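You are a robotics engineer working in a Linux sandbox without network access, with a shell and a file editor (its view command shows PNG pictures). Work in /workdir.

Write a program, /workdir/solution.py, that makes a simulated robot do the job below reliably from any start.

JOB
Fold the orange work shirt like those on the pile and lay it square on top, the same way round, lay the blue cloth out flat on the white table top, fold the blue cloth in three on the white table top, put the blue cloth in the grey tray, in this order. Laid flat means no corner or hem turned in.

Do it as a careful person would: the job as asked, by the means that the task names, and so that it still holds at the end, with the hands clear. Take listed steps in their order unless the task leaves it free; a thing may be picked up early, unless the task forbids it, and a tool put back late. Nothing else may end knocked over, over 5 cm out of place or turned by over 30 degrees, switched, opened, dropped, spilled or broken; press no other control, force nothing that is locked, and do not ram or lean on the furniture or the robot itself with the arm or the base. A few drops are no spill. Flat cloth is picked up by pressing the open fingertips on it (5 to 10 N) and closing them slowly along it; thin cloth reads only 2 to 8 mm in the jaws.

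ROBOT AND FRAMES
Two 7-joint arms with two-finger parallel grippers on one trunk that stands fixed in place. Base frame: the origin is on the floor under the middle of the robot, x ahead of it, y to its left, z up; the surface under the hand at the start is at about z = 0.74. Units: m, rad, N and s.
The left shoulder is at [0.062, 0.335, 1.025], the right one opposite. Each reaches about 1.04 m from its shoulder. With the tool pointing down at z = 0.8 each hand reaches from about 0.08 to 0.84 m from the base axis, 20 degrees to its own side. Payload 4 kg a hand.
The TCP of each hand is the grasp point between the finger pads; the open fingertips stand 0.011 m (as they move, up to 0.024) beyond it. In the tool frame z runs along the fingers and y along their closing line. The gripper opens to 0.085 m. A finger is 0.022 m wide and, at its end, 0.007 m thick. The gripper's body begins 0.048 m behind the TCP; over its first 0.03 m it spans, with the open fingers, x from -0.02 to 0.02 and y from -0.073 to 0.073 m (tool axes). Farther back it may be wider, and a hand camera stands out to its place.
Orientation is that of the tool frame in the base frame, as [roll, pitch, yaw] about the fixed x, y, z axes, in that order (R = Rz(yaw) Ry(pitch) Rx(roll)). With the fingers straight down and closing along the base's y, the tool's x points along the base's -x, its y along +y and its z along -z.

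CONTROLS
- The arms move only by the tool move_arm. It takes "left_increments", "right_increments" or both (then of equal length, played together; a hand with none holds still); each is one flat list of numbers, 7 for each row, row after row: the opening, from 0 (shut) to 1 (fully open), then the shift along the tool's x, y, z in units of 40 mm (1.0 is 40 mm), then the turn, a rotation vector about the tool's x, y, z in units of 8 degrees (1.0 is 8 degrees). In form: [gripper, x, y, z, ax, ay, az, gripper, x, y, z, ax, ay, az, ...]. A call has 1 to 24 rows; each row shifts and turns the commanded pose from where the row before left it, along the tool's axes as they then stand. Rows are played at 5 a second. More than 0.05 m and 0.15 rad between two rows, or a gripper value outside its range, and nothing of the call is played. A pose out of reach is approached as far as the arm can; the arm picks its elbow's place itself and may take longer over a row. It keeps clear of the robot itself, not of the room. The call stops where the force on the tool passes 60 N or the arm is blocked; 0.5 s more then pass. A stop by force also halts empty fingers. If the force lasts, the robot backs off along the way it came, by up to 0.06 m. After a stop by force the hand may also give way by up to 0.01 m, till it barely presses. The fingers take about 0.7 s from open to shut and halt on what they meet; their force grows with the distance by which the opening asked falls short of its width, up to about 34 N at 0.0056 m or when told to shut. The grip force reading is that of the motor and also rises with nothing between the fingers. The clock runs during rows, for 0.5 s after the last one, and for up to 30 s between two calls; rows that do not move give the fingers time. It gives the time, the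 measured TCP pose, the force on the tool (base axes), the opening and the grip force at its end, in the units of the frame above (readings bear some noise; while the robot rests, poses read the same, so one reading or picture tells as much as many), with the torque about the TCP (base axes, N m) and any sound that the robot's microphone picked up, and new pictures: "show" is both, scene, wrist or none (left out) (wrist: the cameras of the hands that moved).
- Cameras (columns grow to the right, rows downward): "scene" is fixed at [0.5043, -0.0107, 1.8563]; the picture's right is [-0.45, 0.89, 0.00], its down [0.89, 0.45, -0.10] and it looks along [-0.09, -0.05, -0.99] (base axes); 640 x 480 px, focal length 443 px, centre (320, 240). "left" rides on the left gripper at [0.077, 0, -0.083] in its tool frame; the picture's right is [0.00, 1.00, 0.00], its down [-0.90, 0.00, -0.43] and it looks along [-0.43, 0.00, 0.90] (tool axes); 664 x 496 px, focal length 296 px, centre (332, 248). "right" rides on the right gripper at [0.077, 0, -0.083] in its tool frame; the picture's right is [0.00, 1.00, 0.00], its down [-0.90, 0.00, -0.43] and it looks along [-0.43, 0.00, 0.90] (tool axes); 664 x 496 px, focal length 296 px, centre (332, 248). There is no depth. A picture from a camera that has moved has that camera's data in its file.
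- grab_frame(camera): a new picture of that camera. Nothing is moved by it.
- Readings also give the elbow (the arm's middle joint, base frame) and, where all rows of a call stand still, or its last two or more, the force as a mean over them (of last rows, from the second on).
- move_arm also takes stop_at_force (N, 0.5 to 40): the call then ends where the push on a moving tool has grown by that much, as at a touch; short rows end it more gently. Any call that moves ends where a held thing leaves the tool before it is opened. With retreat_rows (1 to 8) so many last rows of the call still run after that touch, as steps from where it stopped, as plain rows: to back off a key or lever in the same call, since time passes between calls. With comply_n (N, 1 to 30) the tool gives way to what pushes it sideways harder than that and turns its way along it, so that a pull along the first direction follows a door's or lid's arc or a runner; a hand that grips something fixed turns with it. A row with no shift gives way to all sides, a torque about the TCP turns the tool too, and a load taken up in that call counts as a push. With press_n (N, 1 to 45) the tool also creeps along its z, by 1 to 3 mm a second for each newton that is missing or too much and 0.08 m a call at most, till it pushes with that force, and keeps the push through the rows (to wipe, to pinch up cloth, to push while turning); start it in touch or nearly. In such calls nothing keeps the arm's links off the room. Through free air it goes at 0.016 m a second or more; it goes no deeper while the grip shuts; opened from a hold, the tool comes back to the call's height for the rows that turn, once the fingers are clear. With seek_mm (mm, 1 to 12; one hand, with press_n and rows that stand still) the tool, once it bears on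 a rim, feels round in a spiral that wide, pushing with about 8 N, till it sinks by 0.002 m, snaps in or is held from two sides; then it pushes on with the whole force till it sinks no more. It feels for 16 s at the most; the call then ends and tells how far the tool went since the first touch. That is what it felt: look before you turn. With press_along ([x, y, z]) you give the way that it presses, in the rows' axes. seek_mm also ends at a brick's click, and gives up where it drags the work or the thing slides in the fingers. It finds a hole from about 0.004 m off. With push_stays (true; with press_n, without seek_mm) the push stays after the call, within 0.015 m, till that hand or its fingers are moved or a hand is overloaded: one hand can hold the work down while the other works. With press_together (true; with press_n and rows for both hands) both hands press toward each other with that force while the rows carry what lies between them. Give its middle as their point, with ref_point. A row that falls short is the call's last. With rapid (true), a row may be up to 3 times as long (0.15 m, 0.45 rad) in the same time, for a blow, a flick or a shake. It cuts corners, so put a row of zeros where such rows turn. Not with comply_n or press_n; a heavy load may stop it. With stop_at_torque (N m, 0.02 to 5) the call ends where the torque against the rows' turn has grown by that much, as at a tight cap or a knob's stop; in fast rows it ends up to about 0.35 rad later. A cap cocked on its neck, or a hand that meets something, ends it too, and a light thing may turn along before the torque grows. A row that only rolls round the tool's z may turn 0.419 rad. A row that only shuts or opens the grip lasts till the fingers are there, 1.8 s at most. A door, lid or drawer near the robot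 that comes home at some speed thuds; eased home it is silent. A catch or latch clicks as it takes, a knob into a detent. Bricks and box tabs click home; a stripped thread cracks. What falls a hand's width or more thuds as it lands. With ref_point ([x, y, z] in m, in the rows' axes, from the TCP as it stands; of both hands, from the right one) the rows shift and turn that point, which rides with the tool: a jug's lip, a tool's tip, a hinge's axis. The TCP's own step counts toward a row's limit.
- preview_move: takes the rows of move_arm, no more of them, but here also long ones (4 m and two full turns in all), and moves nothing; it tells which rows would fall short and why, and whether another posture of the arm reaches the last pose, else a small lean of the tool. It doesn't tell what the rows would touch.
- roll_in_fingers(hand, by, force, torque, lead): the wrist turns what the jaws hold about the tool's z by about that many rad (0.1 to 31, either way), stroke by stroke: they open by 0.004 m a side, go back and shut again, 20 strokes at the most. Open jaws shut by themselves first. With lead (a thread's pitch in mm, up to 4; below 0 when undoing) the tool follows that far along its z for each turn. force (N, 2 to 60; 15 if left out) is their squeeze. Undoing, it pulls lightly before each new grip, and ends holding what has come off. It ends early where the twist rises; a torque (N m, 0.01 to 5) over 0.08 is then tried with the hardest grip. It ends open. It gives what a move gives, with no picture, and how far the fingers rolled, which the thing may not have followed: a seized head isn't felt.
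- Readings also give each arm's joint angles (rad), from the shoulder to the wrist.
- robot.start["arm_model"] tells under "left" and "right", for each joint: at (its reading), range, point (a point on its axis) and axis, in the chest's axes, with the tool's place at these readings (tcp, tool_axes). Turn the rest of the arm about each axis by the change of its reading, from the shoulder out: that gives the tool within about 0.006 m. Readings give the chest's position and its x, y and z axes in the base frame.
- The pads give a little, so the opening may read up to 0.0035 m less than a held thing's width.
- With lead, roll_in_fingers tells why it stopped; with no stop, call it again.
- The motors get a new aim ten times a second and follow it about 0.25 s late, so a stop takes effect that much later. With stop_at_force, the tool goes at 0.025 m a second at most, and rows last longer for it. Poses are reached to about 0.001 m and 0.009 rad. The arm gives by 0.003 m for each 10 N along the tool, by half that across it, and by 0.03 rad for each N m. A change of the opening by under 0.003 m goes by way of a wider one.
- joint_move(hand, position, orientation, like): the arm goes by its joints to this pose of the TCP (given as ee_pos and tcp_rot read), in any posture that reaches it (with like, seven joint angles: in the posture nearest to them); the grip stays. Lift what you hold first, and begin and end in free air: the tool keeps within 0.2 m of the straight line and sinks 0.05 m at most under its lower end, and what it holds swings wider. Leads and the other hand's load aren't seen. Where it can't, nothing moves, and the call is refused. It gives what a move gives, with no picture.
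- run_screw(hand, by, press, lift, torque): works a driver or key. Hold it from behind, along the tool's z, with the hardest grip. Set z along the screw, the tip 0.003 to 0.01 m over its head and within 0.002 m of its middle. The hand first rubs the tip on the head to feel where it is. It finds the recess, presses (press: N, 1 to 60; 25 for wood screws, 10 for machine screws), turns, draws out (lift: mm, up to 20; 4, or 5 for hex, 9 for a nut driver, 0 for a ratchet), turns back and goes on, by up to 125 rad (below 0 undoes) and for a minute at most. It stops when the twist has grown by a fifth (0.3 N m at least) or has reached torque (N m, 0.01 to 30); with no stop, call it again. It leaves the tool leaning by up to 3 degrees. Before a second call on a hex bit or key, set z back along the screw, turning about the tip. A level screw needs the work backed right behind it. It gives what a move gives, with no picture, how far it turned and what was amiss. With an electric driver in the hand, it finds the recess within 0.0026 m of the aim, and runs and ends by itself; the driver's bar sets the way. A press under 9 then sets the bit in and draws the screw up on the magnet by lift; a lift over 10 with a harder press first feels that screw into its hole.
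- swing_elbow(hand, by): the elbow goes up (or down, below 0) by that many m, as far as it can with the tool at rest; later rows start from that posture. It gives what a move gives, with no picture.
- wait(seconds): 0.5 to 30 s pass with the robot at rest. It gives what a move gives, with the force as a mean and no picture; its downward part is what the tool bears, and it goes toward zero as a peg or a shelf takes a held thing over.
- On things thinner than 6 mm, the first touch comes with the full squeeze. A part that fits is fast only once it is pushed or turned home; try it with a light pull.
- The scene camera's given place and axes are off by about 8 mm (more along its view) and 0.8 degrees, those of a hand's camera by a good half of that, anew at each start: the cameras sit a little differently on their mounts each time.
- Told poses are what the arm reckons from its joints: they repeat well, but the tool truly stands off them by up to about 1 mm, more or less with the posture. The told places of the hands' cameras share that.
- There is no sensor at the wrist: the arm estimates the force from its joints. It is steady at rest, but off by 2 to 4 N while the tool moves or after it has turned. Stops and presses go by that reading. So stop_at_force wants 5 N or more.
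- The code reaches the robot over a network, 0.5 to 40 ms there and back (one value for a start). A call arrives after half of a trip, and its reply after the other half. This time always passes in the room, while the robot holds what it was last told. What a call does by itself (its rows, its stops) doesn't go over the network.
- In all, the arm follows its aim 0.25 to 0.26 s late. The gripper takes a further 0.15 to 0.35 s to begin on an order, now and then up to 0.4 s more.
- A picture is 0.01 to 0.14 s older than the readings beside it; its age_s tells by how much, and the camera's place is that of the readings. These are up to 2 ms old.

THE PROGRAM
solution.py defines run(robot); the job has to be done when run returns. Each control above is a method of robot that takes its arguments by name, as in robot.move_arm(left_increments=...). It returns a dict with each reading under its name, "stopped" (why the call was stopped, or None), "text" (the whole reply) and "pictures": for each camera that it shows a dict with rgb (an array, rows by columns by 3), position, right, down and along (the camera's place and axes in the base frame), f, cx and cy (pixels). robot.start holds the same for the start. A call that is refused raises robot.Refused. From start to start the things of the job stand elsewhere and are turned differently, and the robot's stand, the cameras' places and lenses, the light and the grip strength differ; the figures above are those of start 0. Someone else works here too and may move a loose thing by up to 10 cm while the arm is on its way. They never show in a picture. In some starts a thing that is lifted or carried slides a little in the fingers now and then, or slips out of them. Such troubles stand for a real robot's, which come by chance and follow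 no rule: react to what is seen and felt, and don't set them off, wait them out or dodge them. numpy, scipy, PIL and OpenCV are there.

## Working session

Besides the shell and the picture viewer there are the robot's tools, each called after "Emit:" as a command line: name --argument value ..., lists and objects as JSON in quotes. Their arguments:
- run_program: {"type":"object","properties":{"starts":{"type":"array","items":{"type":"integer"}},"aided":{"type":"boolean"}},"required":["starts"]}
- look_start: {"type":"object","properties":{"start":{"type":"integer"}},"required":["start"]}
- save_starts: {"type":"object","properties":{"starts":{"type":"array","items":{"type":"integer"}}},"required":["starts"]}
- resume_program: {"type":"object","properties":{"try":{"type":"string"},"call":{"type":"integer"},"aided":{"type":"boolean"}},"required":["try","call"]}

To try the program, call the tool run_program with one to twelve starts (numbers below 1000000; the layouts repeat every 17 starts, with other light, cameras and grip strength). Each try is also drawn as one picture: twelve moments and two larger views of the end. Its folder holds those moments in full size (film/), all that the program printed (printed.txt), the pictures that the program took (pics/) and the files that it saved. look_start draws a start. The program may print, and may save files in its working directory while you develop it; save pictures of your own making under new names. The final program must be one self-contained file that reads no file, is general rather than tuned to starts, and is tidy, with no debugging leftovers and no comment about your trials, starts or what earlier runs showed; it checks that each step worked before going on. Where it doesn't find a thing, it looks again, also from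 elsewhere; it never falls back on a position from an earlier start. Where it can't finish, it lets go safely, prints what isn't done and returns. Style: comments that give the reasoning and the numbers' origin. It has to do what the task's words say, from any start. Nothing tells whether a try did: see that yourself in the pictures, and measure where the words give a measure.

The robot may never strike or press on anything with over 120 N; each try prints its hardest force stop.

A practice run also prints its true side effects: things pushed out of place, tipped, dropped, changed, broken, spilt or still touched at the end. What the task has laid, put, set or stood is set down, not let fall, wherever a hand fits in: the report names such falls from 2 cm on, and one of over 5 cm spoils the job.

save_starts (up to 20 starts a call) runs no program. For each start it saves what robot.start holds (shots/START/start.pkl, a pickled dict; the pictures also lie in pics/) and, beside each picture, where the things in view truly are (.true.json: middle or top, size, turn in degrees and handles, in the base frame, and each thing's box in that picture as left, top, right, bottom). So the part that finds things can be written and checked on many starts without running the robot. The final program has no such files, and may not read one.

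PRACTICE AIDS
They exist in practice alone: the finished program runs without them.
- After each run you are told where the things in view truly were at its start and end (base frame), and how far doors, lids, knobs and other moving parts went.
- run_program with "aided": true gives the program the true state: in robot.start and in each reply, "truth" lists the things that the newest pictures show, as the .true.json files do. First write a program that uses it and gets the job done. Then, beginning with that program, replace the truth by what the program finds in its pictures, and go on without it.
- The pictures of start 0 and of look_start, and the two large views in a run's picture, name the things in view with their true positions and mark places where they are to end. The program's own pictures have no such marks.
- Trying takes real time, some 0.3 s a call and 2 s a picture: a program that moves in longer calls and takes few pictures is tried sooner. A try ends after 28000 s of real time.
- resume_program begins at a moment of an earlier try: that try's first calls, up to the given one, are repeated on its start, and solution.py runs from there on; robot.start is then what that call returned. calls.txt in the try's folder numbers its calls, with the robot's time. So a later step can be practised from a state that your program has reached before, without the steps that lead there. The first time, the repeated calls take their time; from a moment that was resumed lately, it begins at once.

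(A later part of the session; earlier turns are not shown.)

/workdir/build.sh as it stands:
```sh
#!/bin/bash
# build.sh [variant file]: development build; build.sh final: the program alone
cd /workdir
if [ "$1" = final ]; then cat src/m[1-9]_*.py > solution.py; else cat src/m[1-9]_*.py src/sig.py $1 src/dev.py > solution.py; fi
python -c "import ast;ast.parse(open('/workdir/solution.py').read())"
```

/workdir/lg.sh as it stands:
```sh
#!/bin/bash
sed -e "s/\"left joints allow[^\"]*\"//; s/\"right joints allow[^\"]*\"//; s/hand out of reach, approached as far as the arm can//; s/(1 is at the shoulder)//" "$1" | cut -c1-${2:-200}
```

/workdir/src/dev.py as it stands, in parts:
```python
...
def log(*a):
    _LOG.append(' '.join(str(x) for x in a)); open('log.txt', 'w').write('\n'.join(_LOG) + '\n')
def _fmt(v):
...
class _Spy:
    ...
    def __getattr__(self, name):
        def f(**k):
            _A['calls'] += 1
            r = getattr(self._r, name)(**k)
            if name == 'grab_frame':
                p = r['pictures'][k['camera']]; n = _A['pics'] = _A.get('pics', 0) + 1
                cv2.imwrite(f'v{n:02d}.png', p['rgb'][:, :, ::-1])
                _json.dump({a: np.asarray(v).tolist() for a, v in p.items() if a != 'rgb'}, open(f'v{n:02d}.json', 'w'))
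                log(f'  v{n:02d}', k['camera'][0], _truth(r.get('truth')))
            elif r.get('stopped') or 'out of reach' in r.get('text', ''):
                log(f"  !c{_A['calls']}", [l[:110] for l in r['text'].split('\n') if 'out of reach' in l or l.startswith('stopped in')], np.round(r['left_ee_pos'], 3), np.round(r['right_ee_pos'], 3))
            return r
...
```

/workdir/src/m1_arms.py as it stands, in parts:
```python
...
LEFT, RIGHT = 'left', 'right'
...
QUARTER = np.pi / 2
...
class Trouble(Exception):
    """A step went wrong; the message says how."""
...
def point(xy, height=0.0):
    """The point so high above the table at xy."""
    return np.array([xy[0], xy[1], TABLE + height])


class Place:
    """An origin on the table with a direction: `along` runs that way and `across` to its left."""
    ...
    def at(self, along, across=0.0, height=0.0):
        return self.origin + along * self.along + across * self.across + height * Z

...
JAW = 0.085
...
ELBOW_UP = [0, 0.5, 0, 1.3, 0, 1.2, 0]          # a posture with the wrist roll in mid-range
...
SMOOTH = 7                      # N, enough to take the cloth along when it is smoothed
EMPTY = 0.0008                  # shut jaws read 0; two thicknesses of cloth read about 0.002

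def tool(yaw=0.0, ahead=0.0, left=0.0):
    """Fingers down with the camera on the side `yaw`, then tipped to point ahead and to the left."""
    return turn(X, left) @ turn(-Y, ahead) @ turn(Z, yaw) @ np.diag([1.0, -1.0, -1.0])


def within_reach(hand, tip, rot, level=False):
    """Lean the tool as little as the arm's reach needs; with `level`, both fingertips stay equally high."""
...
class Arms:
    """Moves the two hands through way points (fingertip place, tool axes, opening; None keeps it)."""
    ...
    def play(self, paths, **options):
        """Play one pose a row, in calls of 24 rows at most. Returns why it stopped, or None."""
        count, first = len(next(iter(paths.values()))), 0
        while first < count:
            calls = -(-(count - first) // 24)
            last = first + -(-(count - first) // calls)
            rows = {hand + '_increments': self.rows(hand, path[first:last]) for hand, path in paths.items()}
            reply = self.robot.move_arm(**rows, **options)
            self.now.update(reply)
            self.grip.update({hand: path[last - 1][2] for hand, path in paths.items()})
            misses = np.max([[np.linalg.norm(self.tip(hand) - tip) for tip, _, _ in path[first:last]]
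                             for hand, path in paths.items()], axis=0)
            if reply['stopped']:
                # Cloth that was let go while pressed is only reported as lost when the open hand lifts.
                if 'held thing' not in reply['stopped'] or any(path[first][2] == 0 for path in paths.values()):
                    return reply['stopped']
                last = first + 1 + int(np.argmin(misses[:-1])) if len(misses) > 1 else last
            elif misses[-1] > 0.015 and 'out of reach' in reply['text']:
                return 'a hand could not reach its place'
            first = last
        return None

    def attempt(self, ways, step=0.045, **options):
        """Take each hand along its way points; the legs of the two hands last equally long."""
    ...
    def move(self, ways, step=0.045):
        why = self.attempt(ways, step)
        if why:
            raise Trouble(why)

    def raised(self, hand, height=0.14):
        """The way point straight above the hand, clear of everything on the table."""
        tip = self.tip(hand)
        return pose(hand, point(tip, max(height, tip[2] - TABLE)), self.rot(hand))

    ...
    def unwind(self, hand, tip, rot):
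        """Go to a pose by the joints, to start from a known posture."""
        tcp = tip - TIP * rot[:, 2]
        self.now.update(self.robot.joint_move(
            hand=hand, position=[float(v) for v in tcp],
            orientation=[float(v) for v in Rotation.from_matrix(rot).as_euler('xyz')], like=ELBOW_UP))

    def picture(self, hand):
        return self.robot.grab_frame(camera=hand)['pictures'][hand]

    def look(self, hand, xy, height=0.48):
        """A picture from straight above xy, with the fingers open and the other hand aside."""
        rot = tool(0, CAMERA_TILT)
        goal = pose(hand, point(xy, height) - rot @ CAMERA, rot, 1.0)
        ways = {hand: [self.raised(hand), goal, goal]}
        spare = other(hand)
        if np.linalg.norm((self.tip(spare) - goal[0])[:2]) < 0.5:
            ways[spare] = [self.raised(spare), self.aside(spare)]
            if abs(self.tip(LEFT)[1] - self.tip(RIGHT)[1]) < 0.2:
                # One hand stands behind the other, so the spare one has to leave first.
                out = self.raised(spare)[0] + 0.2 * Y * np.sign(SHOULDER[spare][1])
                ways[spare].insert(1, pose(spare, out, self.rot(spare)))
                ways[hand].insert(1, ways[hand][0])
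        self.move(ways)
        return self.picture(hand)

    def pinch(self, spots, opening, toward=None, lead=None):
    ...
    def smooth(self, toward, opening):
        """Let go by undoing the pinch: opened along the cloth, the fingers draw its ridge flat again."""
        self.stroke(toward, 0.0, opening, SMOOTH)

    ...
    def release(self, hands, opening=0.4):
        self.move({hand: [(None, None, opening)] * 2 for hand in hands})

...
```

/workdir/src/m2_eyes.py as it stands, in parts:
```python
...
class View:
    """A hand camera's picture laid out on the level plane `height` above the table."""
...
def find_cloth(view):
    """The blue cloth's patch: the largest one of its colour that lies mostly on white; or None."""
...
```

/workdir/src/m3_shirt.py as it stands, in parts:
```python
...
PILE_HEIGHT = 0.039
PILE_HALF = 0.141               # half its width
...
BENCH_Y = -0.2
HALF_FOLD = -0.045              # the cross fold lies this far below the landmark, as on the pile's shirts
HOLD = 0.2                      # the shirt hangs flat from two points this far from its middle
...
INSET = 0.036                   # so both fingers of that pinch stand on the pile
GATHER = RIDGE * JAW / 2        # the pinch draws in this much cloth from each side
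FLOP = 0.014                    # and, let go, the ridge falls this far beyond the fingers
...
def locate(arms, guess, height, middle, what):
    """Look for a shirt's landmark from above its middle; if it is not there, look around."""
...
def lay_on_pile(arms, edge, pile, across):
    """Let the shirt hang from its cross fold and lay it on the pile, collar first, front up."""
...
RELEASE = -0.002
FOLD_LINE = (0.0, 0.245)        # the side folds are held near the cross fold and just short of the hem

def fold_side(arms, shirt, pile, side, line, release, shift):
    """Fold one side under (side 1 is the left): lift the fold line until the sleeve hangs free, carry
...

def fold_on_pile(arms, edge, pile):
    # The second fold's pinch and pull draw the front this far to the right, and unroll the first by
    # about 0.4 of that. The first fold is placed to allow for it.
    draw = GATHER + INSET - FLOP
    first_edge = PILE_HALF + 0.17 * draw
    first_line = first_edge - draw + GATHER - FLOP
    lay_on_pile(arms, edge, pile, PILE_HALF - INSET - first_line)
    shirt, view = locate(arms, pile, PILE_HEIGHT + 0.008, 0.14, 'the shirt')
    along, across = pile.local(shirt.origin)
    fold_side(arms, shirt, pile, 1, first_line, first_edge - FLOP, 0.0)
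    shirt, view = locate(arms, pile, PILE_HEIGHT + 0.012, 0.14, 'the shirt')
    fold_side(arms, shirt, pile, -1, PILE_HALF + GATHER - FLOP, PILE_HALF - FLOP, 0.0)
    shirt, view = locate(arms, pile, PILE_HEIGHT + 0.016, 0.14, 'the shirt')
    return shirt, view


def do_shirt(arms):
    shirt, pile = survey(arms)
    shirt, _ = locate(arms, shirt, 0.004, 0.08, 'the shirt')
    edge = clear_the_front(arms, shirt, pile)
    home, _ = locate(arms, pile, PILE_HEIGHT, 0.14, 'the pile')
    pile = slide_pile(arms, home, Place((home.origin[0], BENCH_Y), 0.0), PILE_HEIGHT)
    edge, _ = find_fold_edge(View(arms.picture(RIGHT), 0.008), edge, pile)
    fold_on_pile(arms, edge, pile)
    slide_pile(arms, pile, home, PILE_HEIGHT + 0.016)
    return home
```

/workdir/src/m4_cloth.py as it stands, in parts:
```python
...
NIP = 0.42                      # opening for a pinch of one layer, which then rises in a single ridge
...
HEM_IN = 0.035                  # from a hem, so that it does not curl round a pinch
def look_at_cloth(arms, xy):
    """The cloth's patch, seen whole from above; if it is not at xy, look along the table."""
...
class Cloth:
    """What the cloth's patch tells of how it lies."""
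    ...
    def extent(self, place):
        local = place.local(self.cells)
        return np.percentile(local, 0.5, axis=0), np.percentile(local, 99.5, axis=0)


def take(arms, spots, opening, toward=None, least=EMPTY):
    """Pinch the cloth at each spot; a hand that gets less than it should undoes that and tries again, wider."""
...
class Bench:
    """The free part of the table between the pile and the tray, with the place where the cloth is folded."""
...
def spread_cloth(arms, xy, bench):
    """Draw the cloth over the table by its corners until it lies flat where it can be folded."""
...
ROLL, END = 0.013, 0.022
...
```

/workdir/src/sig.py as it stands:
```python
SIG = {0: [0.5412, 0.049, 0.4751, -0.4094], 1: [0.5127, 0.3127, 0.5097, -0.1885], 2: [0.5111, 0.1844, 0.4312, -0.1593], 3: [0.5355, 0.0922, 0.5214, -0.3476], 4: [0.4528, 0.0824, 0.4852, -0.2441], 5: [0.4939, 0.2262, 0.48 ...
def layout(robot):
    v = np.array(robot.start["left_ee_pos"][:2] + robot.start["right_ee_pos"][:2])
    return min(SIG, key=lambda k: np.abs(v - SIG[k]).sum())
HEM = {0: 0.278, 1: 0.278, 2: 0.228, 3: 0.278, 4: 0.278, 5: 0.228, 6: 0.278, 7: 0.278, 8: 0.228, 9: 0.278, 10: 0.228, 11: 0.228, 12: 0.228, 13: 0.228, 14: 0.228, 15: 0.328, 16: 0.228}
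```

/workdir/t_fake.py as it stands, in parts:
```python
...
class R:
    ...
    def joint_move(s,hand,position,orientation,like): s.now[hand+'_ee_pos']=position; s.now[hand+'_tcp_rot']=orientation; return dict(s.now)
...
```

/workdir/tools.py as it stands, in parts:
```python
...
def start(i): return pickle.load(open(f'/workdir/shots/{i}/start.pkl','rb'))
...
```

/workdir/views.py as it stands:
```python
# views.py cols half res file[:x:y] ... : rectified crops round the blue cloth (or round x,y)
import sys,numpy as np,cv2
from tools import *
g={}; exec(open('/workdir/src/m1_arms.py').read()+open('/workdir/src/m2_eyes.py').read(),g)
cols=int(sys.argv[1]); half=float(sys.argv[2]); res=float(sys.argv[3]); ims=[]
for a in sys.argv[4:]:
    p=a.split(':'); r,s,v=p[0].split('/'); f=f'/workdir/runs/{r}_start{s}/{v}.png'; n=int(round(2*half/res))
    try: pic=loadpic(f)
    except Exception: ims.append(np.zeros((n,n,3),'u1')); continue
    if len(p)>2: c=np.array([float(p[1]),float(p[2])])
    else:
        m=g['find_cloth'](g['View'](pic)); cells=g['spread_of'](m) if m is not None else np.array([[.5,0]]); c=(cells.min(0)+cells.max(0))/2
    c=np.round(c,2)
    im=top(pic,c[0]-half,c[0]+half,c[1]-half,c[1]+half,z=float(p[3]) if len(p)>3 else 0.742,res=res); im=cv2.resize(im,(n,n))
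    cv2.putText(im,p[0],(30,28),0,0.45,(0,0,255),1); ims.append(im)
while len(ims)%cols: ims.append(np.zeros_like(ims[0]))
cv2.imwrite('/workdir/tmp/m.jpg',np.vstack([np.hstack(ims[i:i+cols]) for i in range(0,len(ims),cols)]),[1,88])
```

View /workdir/runs/033_start1/film.png

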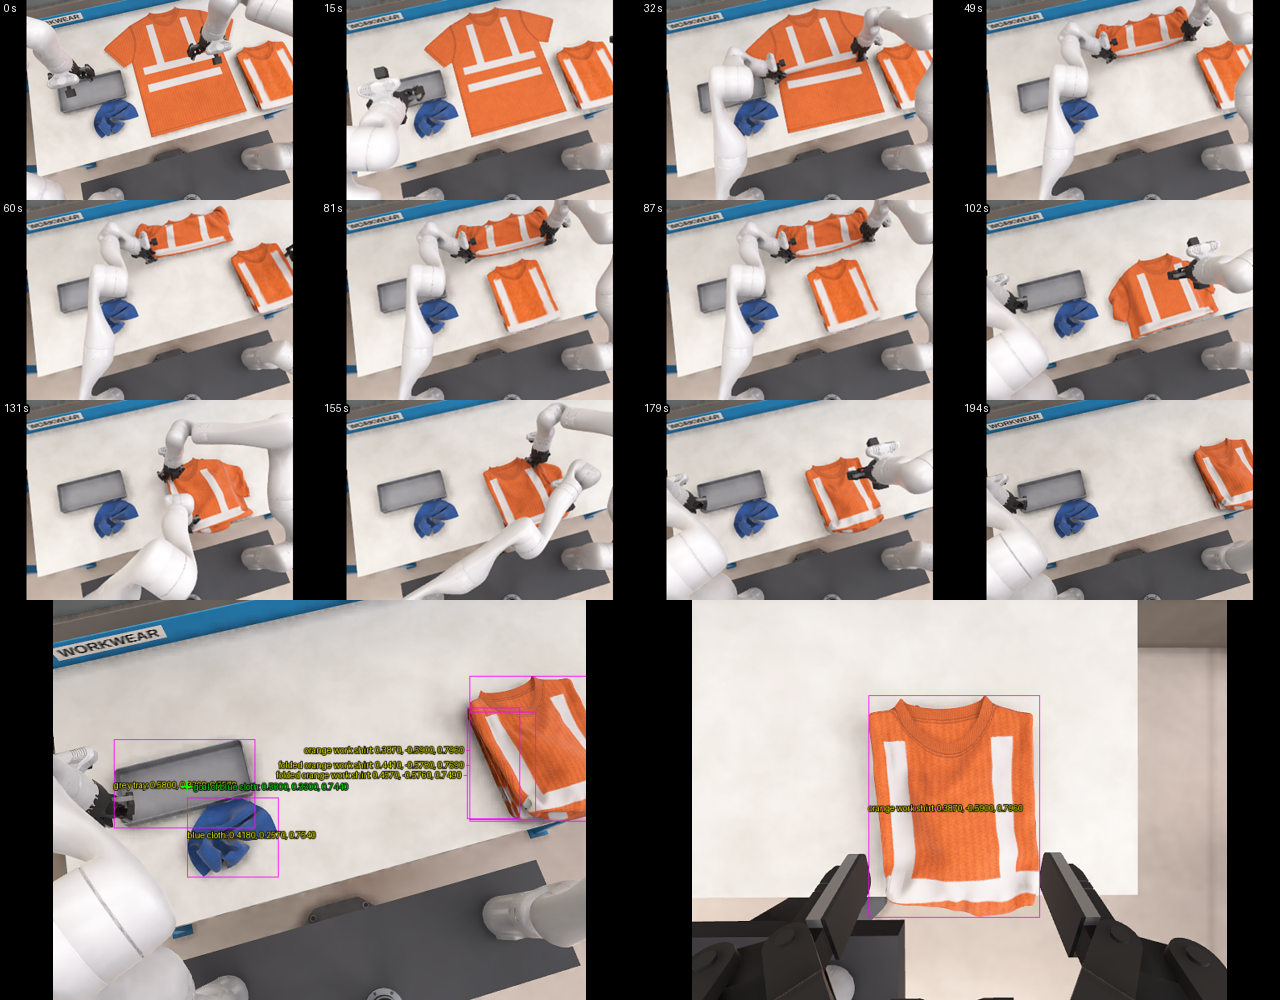

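```bash
cd /workdir; python - <<'E'
import pickle,numpy as np
s=pickle.load(open('shots/0/start.pkl','rb'))
for h in ('left','right'):
    print(h,[(j['range'],np.round(j['axis'],2).tolist()) for j in s['arm_model'][h]['joints']] if 'joints' in s['arm_model'][h] else s['arm_model'][h])
print([k for k in s])
E
python - <<'E'
s=open('/workdir/src/dev.py').read()
s=s.replace("""            if name == 'grab_frame':
""","""            if 'right_joint angles' in r:
                open('joints.txt', 'a').write(f"c{_A['calls']} {name} {r['time']:.0f} L{np.round(r['left_joint angles'], 1).tolist()} R{np.round(r['right_joint angles'], 1).tolist()} {np.round(r['left_ee_pos'], 2).tolist()} {np.round(r['right_ee_pos'], 2).tolist()}\\n")
            if name == 'grab_frame':
""")
open('/workdir/src/dev.py','w').write(s)
s=open('/workdir/src/m3_shirt.py').read()
s=s.replace("FOLD_LINE = (0.0, 0.245) ","FOLD_LINE = (0.0, 0.215) ")
s=s.replace("first_edge - FLOP, 0.0)","first_edge - FLOP, 0.006)").replace("PILE_HALF - FLOP, 0.0)","PILE_HALF - FLOP, 0.006)")
open('/workdir/src/m3_shirt.py','w').write(s)
E
cat > src/x9.py <<'E'
def experiment(robot):
    arms = Arms(robot)
    pile = Place((0.280, -0.207), np.radians(3.3)); shirt = Place((0.290, -0.225), np.radians(1.6))
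    draw = GATHER + INSET - FLOP
    first_edge = PILE_HALF + 0.17 * draw
    first_line = first_edge - draw + GATHER - FLOP
    fold_side(arms, shirt, pile, 1, first_line, first_edge - FLOP, 0.006)
    shirt, view = locate(arms, pile, PILE_HEIGHT + 0.012, 0.14, 'the shirt')
    fold_side(arms, shirt, pile, -1, PILE_HALF + GATHER - FLOP, PILE_HALF - FLOP, 0.006)
    shirt, view = locate(arms, pile, PILE_HEIGHT + 0.016, 0.14, 'the shirt')
    # profile from the left, low
    rot = tool(-QUARTER, 0, -1.0)
    arms.move({LEFT: [(point((0.43, 0.05), 0.10), rot, 1.0)]})
    arms.picture(LEFT)
E
./build.sh src/x9.py; grep -n "" runs/033_start1/calls.txt | sed -n 24,30p | cut -c1-150
```

```text
left {'at': [0.40579, 0.63443, -0.27855, 0.89361, 0.16406, 1.63101, 2.51938], 'range': [[-3.05433, 3.05433], [-2.19911, 2.19911], [-3.05433, 3.05433], [0.03491, 2.53073], [-3.05433, 3.05433], [-2.04204, 2.04204], [-3.05433, 3.05433]], 'point': [[0.06, 0.33, -0.1284], [0.0621, 0.3349, 0.0], [0.1792, 0.2916, 0.1694], [0.2901, 0.2373, 0.3399], [0.4554, 0.1109, 0.3536], [0.5412, 0.0492, 0.36], [0.5412, 0.049, 0.1925]], 'axis': [[0.0, 0.0, -1.0], [0.3948, 0.9188, 0.0], [0.5446, -0.234, 0.8054], [0.583, 0.7959, -0.163], [0.8111, -0.5817, 0.0606], [0.5828, 0.8126, 0.0], [0.0003, -0.0002, -1.0]], 'slides': [False, False, False, False, False, False, False], 'tcp': [0.5412, 0.049, 0.0505], 'tool_axes': [[-1.0, -0.0001, -0.0003], [-0.0001, 1.0, -0.0002], [0.0003, -0.0002, -1.0]]}
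right {'at': [0.67719, 0.57823, 1.44025, 1.58074, -0.57526, 1.48999, -2.35166], 'range': [[-3.05433, 3.05433], [-2.19911, 2.19911], [-3.05433, 3.05433], [0.03491, 2.53073], [-3.05433, 3.05433], [-2.04204, 2.04204], [-3.05433, 3.05433]], 'point': [[0.06, -0.33, -0.1284], [0.0634, -0.3342, 0.0], [0.157, -0.2671, 0.1762], [0.2502, -0.1911, 0.3489], [0.4001, -0.3347, 0.3289], [0.4746, -0.4095, 0.3204], [0.4749, -0.4095, 0.153]], 'axis': [[0.0, 0.0, 1.0], [-0.6266, 0.7794, 0.0], [-0.426, -0.3425, -0.8374], [0.5655, 0.6217, -0.5419], [-0.7019, 0.7078, 0.0795], [0.7101, 0.7041, 0.0005], [-0.0012, 0.0004, 1.0]], 'slides': [False, False, False, False, False, False, False], 'tcp': [0.4751, -0.4095, 0.0109], 'tool_axes': [[-1.0, -0.0003, -0.0012], [-0.0003, 1.0, -0.0004], [0.0012, -0.0004, -1.0]]}
['stopped', 'text', 'time', 'left_ee_pos', 'left_tcp_rot', 'left_wrist_force', 'left_torque', 'left_opening', 'left_grasp_force', 'left_joint angles', 'left_elbow', 'right_ee_pos', 'right_tcp_rot', 'right_wrist_force', 'right_torque', 'right_opening', 'right_grasp_force', 'right_joint angles', 'right_elbow', 'chest position', 'chest axes', 'pictures', 'arm_model']
24:24 95.9 s move_arm
25:25 97.5 s move_arm
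26:26 101.8 s move_arm
27:27 101.8 s grab_frame
28:28 106.2 s move_arm
29:29 122.7 s move_arm
30:30 126.0 s move_arm
```

Emit:
resume_program --try "033_start1" --call 27 --aided true

```text
start 1: the program ran to its end; ended at 160 s after 16 calls; force stops 0; side effects: wash pile was pushed out of place; picture: runs/034_start1/film.png
truly, at the start (base frame, m): orange work shirt middle [0.645, -0.15, 0.742], its own corners (two of the hem, then the upper outer ends) [[0.278, 0.099, 0.742], [0.278, -0.399, 0.742], [0.827, -0.512, 0.741], [0.827, 0.212, 0.741]], the middle of its top edge [0.959, -0.15, 0.742], 100% lying open; blue cloth middle [0.418, 0.257, 0.754], its own corners [[0.337, 0.332, 0.742], [0.384, 0.255, 0.741], [0.396, 0.134, 0.741], [0.492, 0.234, 0.787]], 39% lying open; white table top top [0.63, -0.15, 0.74], turned -90.0 degrees; wash tray top [0.58, 0.33, 0.744], turned -90.0 degrees; grey tray middle [0.58, 0.33, 0.757], turned -90.0 degrees
truly, at the end (base frame, m): orange work shirt middle [0.408, -0.204, 0.793], its own corners (two of the hem, then the upper outer ends) [[0.531, -0.189, 0.781], [0.538, -0.243, 0.781], [0.451, -0.182, 0.795], [0.453, -0.243, 0.78]], the middle of its top edge [0.596, -0.167, 0.781], 29% lying open; blue cloth middle [0.418, 0.257, 0.754], its own corners [[0.337, 0.332, 0.742], [0.384, 0.255, 0.741], [0.396, 0.134, 0.741], [0.492, 0.234, 0.787]], 39% lying open; white table top top [0.63, -0.15, 0.74], turned -90.0 degrees; wash tray top [0.58, 0.33, 0.744], turned -90.0 degrees; folded orange work shirt middle [0.425, -0.202, 0.769], turned -87.0 degrees; folded orange work shirt middle [0.442, -0.202, 0.749], turned -89.0 degrees; grey tray middle [0.58, 0.33, 0.757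], turned -90.0 degrees
```

```bash
cd /workdir; ./lg.sh runs/034_start1/log.txt 260 | sed 's/slab.*//'; cat runs/034_start1/joints.txt | cut -c1-150; python views.py 2 0.25 0.00125 034/1/v01:0.43:-0.2:0.79 034/1/v02:0.43:-0.2:0.795; python -c "
import cv2,numpy as np
a=cv2.imread('tmp/m.jpg'); b=cv2.imread('runs/034_start1/v03.png'); b=cv2.resize(b,(535,400)); cv2.imwrite('tmp/m.jpg',np.hstack([a,b]))"
```

```text
  stroke 0.70>0.00 l[0.287, -0.113, 0.785] gap 6.8 r[0.502, -0.105, 0.786] gap 7.2 11.5s
  holds [3.6, 6.5]
[125s c5] fold_side (P(0.290,-0.225,1.6),P(0.280,-0.207,3.3),1,0.114,0.136) -> None
  v01 r SHIRT own[[0.53,-0.186],[0.539,-0.36],[0.478,-0.424],[0.451,-0.241]] neck[0.595,-0.146] ext[[0.582,-0.038],[0.243,-0.081],[0.27,-0.408],[0.523,-0.438]] top0.817 
[129s c7] locate (P(0.280,-0.207,3.3),0.051,0.140,the shirt) -> (P(0.282,-0.167,4.0),.)
  stroke 0.70>0.00 l[0.295, -0.328, 0.785] gap 7.9 r[0.506, -0.31, 0.787] gap 8.5 10.0s
  holds [3.6, 7.9]
[151s c12] fold_side (P(0.282,-0.167,4.0),P(0.280,-0.207,3.3),-1,0.157,0.127) -> None
  v02 r SHIRT own[[0.531,-0.189],[0.538,-0.243],[0.451,-0.182],[0.453,-0.243]] neck[0.596,-0.167] ext[[0.58,-0.052],[0.246,-0.092],[0.267,-0.342],[0.583,-0.302]] top0.823 
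[156s c14] locate (P(0.280,-0.207,3.3),0.055,0.140,the shirt) -> (P(0.287,-0.193,3.7),.)
  v03 l SHIRT own[[0.531,-0.189],[0.538,-0.243],[0.451,-0.182],[0.453,-0.243]] neck[0.596,-0.167] ext[[0.58,-0.052],[0.246,-0.092],[0.267,-0.342],[0.583,-0.302]] top0.823 
real 311
c1 move_arm 106 L[1.4, 0.8, 0.6, 1.6, -0.6, 1.0, -0.6] R[0.0, 0.9, -0.8, 1.5, 0.6, 1.1, -0.9] [0.29, -0.11, 0.81] [0.5, -0.1, 0.81]
c2 move_arm 118 L[1.4, 0.8, 0.6, 1.6, -0.6, 1.0, -0.6] R[0.0, 0.9, -0.7, 1.5, 0.6, 1.1, -0.9] [0.29, -0.11, 0.81] [0.5, -0.1, 0.81]
c3 move_arm 121 L[1.3, 0.6, 0.5, 1.2, -0.8, 1.1, -0.7] R[-0.7, 0.7, -1.1, 1.2, 0.3, 1.6, -0.2] [0.3, -0.31, 1.06] [0.52, -0.32, 1.07]
c4 move_arm 124 L[1.3, 0.6, 0.5, 1.9, -0.8, 0.7, -0.3] R[0.1, 0.9, -0.8, 1.5, 0.5, 1.0, -0.8] [0.28, -0.07, 0.82] [0.5, -0.06, 0.82]
c5 move_arm 125 L[1.3, 0.6, 0.5, 1.9, -0.8, 0.7, -0.3] R[0.1, 0.9, -0.8, 1.5, 0.5, 1.0, -0.8] [0.28, -0.07, 0.82] [0.5, -0.06, 0.82]
c6 move_arm 129 L[0.5, 0.4, 0.9, 1.8, -0.3, 1.2, 0.6] R[-0.4, -0.3, -0.7, 1.9, -0.1, 1.0, -0.3] [0.45, 0.42, 0.99] [0.39, -0.2, 1.11]
c8 move_arm 134 L[1.3, 1.3, 0.6, 0.5, -0.7, 1.5, -1.1] R[-0.3, 0.8, -0.6, 1.6, 0.5, 1.0, -0.4] [0.3, -0.32, 0.81] [0.51, -0.31, 0.81]
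c9 move_arm 144 L[1.3, 1.3, 0.6, 0.5, -0.7, 1.5, -1.1] R[-0.3, 0.8, -0.6, 1.6, 0.5, 1.0, -0.4] [0.3, -0.33, 0.81] [0.51, -0.31, 0.81]
c10 move_arm 147 L[1.3, 0.4, 0.6, 1.6, -0.6, 1.2, -0.6] R[-0.2, 0.6, -0.8, 1.3, 0.1, 1.4, -0.5] [0.28, -0.11, 1.02] [0.5, -0.11, 1.03]
c11 move_arm 150 L[1.3, 1.2, 0.5, 0.7, -0.7, 1.4, -1.0] R[-0.4, 0.8, -0.6, 1.6, 0.4, 1.0, -0.3] [0.3, -0.33, 0.82] [0.51, -0.32, 0.82]
c12 move_arm 151 L[1.3, 1.2, 0.5, 0.7, -0.7, 1.4, -1.0] R[-0.4, 0.8, -0.6, 1.6, 0.4, 1.0, -0.3] [0.3, -0.33, 0.82] [0.51, -0.32, 0.82]
c13 move_arm 156 L[0.4, 0.4, 0.9, 1.8, -0.3, 1.2, 0.6] R[-0.6, -0.3, -0.8, 1.9, -0.1, 1.0, -0.2] [0.45, 0.42, 0.98] [0.39, -0.2, 1.11]
c15 move_arm 160 L[-0.3, 0.9, -0.5, 2.1, -1.2, 0.7, 2.8] R[-0.6, -0.3, -0.8, 1.9, -0.1, 1.0, -0.2] [0.43, 0.07, 0.85] [0.39, -0.2, 1.11]
```

View /workdir/tmp/m.jpg

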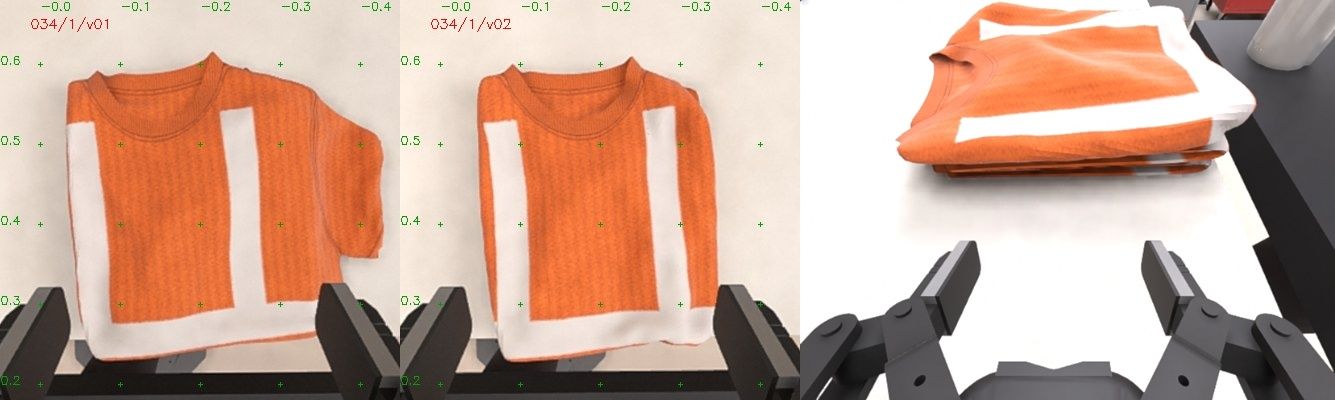

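```bash
cd /workdir; python - <<'E'
s=open('src/m3_shirt.py').read()
s=s.replace("FOLD_LINE = (0.0, 0.215) ","FOLD_LINE = (0.008, 0.235) ").replace("HALF_FOLD = -0.045 ","HALF_FOLD = -0.037 ")
a=s.index("def fold_on_pile"); b=s.index("def do_shirt")
s=s[:a]+'''def fold_on_pile(arms, edge, pile):
    lay_on_pile(arms, edge, pile, -0.009)
    shirt, view = locate(arms, pile, PILE_HEIGHT + 0.008, 0.14, 'the shirt')
    fold_side(arms, shirt, pile, 1, 0.12, 0.142, 0.006)
    shirt, view = locate(arms, pile, PILE_HEIGHT + 0.012, 0.14, 'the shirt')
    fold_side(arms, shirt, pile, -1, 0.149, 0.127, 0.006)
    shirt, view = locate(arms, pile, PILE_HEIGHT + 0.016, 0.14, 'the shirt')
    return shirt, view


'''+s[b:]
open('src/m3_shirt.py','w').write(s)
s=open('src/m1_arms.py').read()
s=s.replace('''        self.move(ways)
        return self.picture(hand)
''','''        why = self.attempt(ways)
        if why and why != SHORT:
            raise Trouble(why)
        # Near the upright the shoulder can wind up toward its stop at 3.05. High up is the place to undo that.
        if why or abs(self.now[hand + '_joint angles'][0]) > 2.0:
            self.unwind(hand, *goal[:2])
        return self.picture(hand)
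''')
s=s.replace("return 'a hand could not reach its place'","return SHORT")
s=s.replace("EMPTY = 0.0008 ","SHORT = 'a hand could not reach its place'\nEMPTY = 0.0008 ")
s=s.replace('''        self.now.update(self.robot.joint_move(
            hand=hand, position=[float(v) for v in tcp],
            orientation=[float(v) for v in Rotation.from_matrix(rot).as_euler('xyz')], like=ELBOW_UP))
''','''        try:
            self.now.update(self.robot.joint_move(
                hand=hand, position=[float(v) for v in tcp],
                orientation=[float(v) for v in Rotation.from_matrix(rot).as_euler('xyz')], like=ELBOW_UP))
        except self.robot.Refused:
            self.attempt({hand: [self.raised(hand), (tip, rot, None)]})
''')
open('src/m1_arms.py','w').write(s)
E
cat > src/x10.py <<'E'
def fold_x(arms, cloth, mode):
    place = cloth.place
    low, high = cloth.extent(place)
    third = (high[0] - low[0]) / 3
    across = {LEFT: high[1] - HEM_IN, RIGHT: low[1] + HEM_IN}
    def grip(hand, along, height):
        tip = place.at(along, across[hand], height)
        return tip, within_reach(hand, tip, tool(place.yaw + (QUARTER if hand == LEFT else -QUARTER)), level=True)
    take(arms, {hand: grip(hand, high[0] - third + ROLL, 0) for hand in across}, NIP, dict.fromkeys(across, -place.along))
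    crease, radius = low[0] + third, third + ROLL - NIP * JAW / 2
    arc = [(crease + s * radius, h * radius) for s, h in ((0.75, 0.4), (0.35, 0.75), (-0.1, 0.85), (-0.55, 0.6))]
    go = lambda pts, g=None, step=0.02: arms.move({hand: [(*grip(hand, *at), g) for at in pts] for hand in across}, step=step)
    if mode == 'high':
        go(arc + [(crease - 0.8 * radius, 0.42 * radius)])
        arms.release(across, 0.5)
    if mode == 'press':
        go(arc + [(low[0] + END - 0.005, 0.012)])
        arms.smooth(dict.fromkeys(across, place.along), NIP)
    if mode == 'sweep':
        go(arc + [(low[0] + END, 0.014)])
        arms.release(across, 0.25)
        go([(low[0] + END - 0.045, 0.014)], step=0.01)
def experiment(robot):
    _A['cloth'] = True
    arms = Arms(robot)
    cloth = Cloth(find_cloth(View(arms.picture(RIGHT)))); log(_fmt(cloth))
    fold_x(arms, cloth, MODE)
    look_at_cloth(arms, cloth.middle)
E
mk(){ (cat src/x10.py; echo "MODE='$1'") > tmp/x.py; ./build.sh tmp/x.py; }; declare -f mk > mk.sh; mk high
```

```text
(no output)
```

Emit:
resume_program --try "032_start44" --call 29 --aided true

```text
start 44: the program ran to its end; ended at 99 s after 7 calls; force stops 0; side effects: none; picture: runs/035_start44/film.png
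truly, at the start (base frame, m): orange work shirt middle [0.595, -0.25, 0.742], its own corners (two of the hem, then the upper outer ends) [[0.228, -0.001, 0.742], [0.228, -0.499, 0.742], [0.777, -0.612, 0.741], [0.777, 0.112, 0.741]], the middle of its top edge [0.909, -0.25, 0.742], 100% lying open; blue cloth middle [0.368, 0.157, 0.754], its own corners [[0.287, 0.232, 0.742], [0.334, 0.155, 0.741], [0.346, 0.034, 0.741], [0.442, 0.134, 0.787]], 39% lying open; white table top top [0.58, -0.25, 0.74], turned -90.0 degrees; wash tray top [0.53, 0.23, 0.744], turned -90.0 degrees; grey tray middle [0.53, 0.23, 0.757], turned -90.0 degrees
truly, at the end (base frame, m): orange work shirt middle [0.772, -0.798, 0.771], its own corners (two of the hem, then the upper outer ends) [[0.691, -0.556, 0.755], [0.686, -0.668, 0.742], [0.794, -0.83, 0.741], [0.802, -0.622, 0.745]], the middle of its top edge [0.856, -0.851, 0.744], 22% lying open; blue cloth middle [0.367, -0.164, 0.745], its own corners [[0.324, -0.032, 0.741], [0.334, -0.295, 0.741], [0.411, -0.296, 0.763], [0.409, -0.04, 0.759]], 36% lying open; white table top top [0.58, -0.25, 0.74], turned -90.0 degrees; wash tray top [0.537, 0.256, 0.744], turned -85.0 degrees; grey tray middle [0.537, 0.256, 0.757], turned -85.0 degrees
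```

```bash
cd /workdir; . mk.sh; mk press
```

```text
(no output)
```

Emit:
resume_program --try "032_start44" --call 29 --aided true

```text
start 44: the program ran to its end; ended at 101 s after 7 calls; force stops 0; side effects: none; picture: runs/036_start44/film.png
truly, at the start (base frame, m): orange work shirt middle [0.595, -0.25, 0.742], its own corners (two of the hem, then the upper outer ends) [[0.228, -0.001, 0.742], [0.228, -0.499, 0.742], [0.777, -0.612, 0.741], [0.777, 0.112, 0.741]], the middle of its top edge [0.909, -0.25, 0.742], 100% lying open; blue cloth middle [0.368, 0.157, 0.754], its own corners [[0.287, 0.232, 0.742], [0.334, 0.155, 0.741], [0.346, 0.034, 0.741], [0.442, 0.134, 0.787]], 39% lying open; white table top top [0.58, -0.25, 0.74], turned -90.0 degrees; wash tray top [0.53, 0.23, 0.744], turned -90.0 degrees; grey tray middle [0.53, 0.23, 0.757], turned -90.0 degrees
truly, at the end (base frame, m): orange work shirt middle [0.772, -0.798, 0.771], its own corners (two of the hem, then the upper outer ends) [[0.691, -0.556, 0.755], [0.686, -0.668, 0.742], [0.794, -0.83, 0.741], [0.802, -0.622, 0.745]], the middle of its top edge [0.856, -0.851, 0.744], 22% lying open; blue cloth middle [0.37, -0.166, 0.744], its own corners [[0.332, -0.031, 0.741], [0.337, -0.296, 0.741], [0.403, -0.305, 0.747], [0.407, -0.043, 0.757]], 35% lying open; white table top top [0.58, -0.25, 0.74], turned -90.0 degrees; wash tray top [0.537, 0.256, 0.744], turned -85.0 degrees; grey tray middle [0.537, 0.256, 0.757], turned -85.0 degrees
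```

```bash
cd /workdir; . mk.sh; mk sweep
```

```text
(no output)
```

Emit:
resume_program --try "032_start44" --call 29 --aided true

```text
start 44: the program ran to its end; ended at 100 s after 8 calls; force stops 0; side effects: none; picture: runs/037_start44/film.png
truly, at the start (base frame, m): orange work shirt middle [0.595, -0.25, 0.742], its own corners (two of the hem, then the upper outer ends) [[0.228, -0.001, 0.742], [0.228, -0.499, 0.742], [0.777, -0.612, 0.741], [0.777, 0.112, 0.741]], the middle of its top edge [0.909, -0.25, 0.742], 100% lying open; blue cloth middle [0.368, 0.157, 0.754], its own corners [[0.287, 0.232, 0.742], [0.334, 0.155, 0.741], [0.346, 0.034, 0.741], [0.442, 0.134, 0.787]], 39% lying open; white table top top [0.58, -0.25, 0.74], turned -90.0 degrees; wash tray top [0.53, 0.23, 0.744], turned -90.0 degrees; grey tray middle [0.53, 0.23, 0.757], turned -90.0 degrees
truly, at the end (base frame, m): orange work shirt middle [0.772, -0.798, 0.771], its own corners (two of the hem, then the upper outer ends) [[0.691, -0.556, 0.755], [0.686, -0.668, 0.742], [0.794, -0.83, 0.741], [0.802, -0.622, 0.745]], the middle of its top edge [0.856, -0.851, 0.744], 22% lying open; blue cloth middle [0.363, -0.169, 0.744], its own corners [[0.333, -0.034, 0.741], [0.321, -0.296, 0.741], [0.368, -0.311, 0.745], [0.409, -0.05, 0.76]], 36% lying open; white table top top [0.58, -0.25, 0.74], turned -90.0 degrees; wash tray top [0.537, 0.256, 0.744], turned -85.0 degrees; grey tray middle [0.537, 0.256, 0.757], turned -85.0 degrees
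```

```bash
cd /workdir; for r in 035 036 037; do ./lg.sh runs/${r}_start44/log.txt | tail -n +3; done; python views.py 3 0.17 0.0008 035/44/v02 036/44/v02 037/44/v02
```

```text
  stroke 0.42>0.00 l[0.506, -0.069, 0.743] gap 2.0 r[0.51, -0.263, 0.743] gap 2.4 3.4s
  v02 r CLOTH own[[0.324,-0.032],[0.334,-0.295],[0.411,-0.296,0.763],[0.409,-0.04,0.759]] top0.77 open0.36 
[99s c7] look_at_cloth ([0.465, -0.166, 0.74]) -> Cloth(P(0.369,-0.168,3.6) sh 0.358 size 0.092 0.281 dent 0.003 miss 0.006 [2.2, 1.1, 0.9] False)
real 28
  stroke 0.42>0.00 l[0.505, -0.069, 0.743] gap 2.4 r[0.511, -0.262, 0.743] gap 2.4 3.3s
  stroke 0.00>0.42 l[0.33, -0.069, 0.743] gap 36.0 r[0.33, -0.266, 0.743] gap 36.8 3.4s
  v02 r CLOTH own[[0.332,-0.031],[0.337,-0.296],[0.403,-0.305,0.747],[0.407,-0.043,0.757]] top0.761 open0.35 
[101s c7] look_at_cloth ([0.465, -0.166, 0.74]) -> Cloth(P(0.368,-0.169,0.4) sh 0.346 size 0.087 0.281 dent 0.003 miss 0.009 [1.9, 2.0, 2.9] False)
real 33
  stroke 0.42>0.00 l[0.506, -0.068, 0.743] gap 2.4 r[0.511, -0.262, 0.743] gap 2.4 3.3s
  v02 r CLOTH own[[0.333,-0.034],[0.321,-0.296],[0.368,-0.311,0.745],[0.409,-0.05,0.76]] top0.761 open0.36 
[100s c8] look_at_cloth ([0.465, -0.166, 0.74]) -> Cloth(P(0.361,-0.172,-4.4) sh 0.369 size 0.285 0.095 dent 0.007 miss 0.011 [2.7, 2.3, 2.3, 0.7] False)
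real 32
```

View /workdir/tmp/m.jpg

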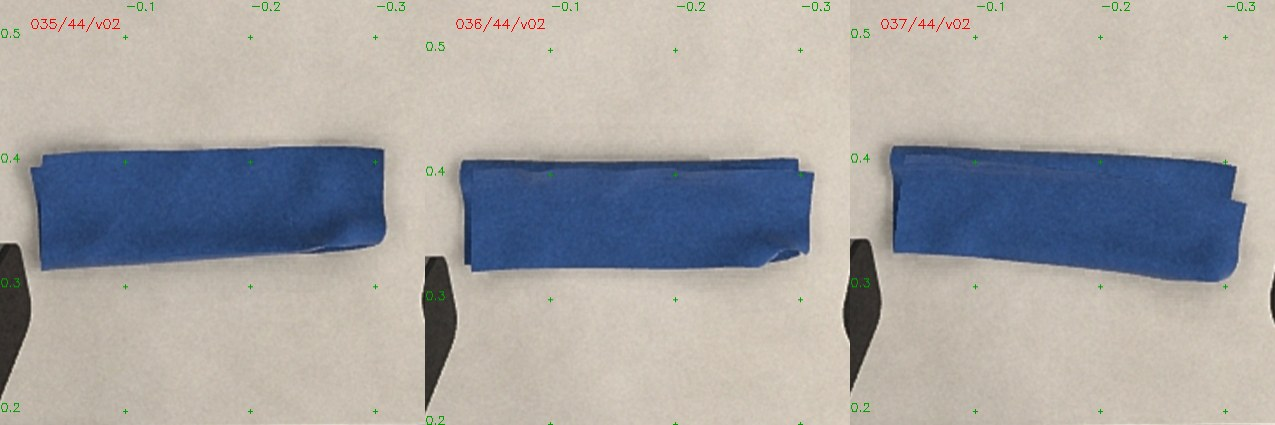

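```bash
cd /workdir; python - <<'E'
s=open('src/x10.py').read()
s=s[:s.index('def experiment')]+'''def experiment(robot):
    _A['cloth'] = True
    arms = Arms(robot)
    bench = Bench(Place((0.283, -0.736), 0), Place((0.714, 0.315), np.radians(138)))
    xy = (0.47, -0.08)
    for mode in ('press', 'high', 'press', 'high', 'press', 'high'):
        cloth = spread_cloth(arms, xy, bench)
        fold_x(arms, cloth, mode)
        log('FOLDED', mode)
        xy = look_at_cloth(arms, cloth.middle).middle
'''
open('src/x11.py','w').write(s)
E
./build.sh src/x11.py
```

```text
(no output)
```

Emit:
resume_program --try "032_start37" --call 25 --aided true

```text
start 37: the program ran to its end; ended at 479 s after 158 calls; force stops 0; side effects: wash cloth is still touched; picture: runs/038_start37/film.png
truly, at the start (base frame, m): orange work shirt middle [0.645, -0.3, 0.742], its own corners (two of the hem, then the upper outer ends) [[0.278, -0.051, 0.742], [0.278, -0.549, 0.742], [0.827, -0.662, 0.741], [0.827, 0.062, 0.741]], the middle of its top edge [0.959, -0.3, 0.742], 100% lying open; blue cloth middle [0.419, 0.107, 0.753], its own corners [[0.337, 0.182, 0.742], [0.384, 0.105, 0.741], [0.396, -0.016, 0.741], [0.552, 0.087, 0.741]], 43% lying open; white table top top [0.63, -0.3, 0.74], turned -90.0 degrees; wash tray top [0.714, 0.315, 0.744], turned 138.0 degrees; grey tray middle [0.714, 0.315, 0.757], turned 138.0 degrees
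truly, at the end (base frame, m): blue cloth middle [0.541, -0.11, 0.749], its own corners [[0.512, -0.078, 0.741], [0.501, -0.234, 0.752], [0.501, -0.12, 0.741], [0.604, 0.045, 0.75]], 50% lying open; white table top top [0.63, -0.3, 0.74], turned -90.0 degrees; wash tray top [0.714, 0.315, 0.744], turned 138.0 degrees; grey tray middle [0.714, 0.315, 0.757], turned 138.0 degrees
CRASH (robot))
    ~~~~~~~~~~~~~~~~~~~~~~~~~~~~~~~~~~~~~^^^^^^^^^^^^^
  File "solution.py", line 1092, in experiment
    cloth = spread_cloth(arms, xy, bench)
  File "solution.py", line 905, in spread_cloth
    raise Trouble('the cloth would not lie flat')
<run_path>.Trouble: the cloth would not lie flat
```

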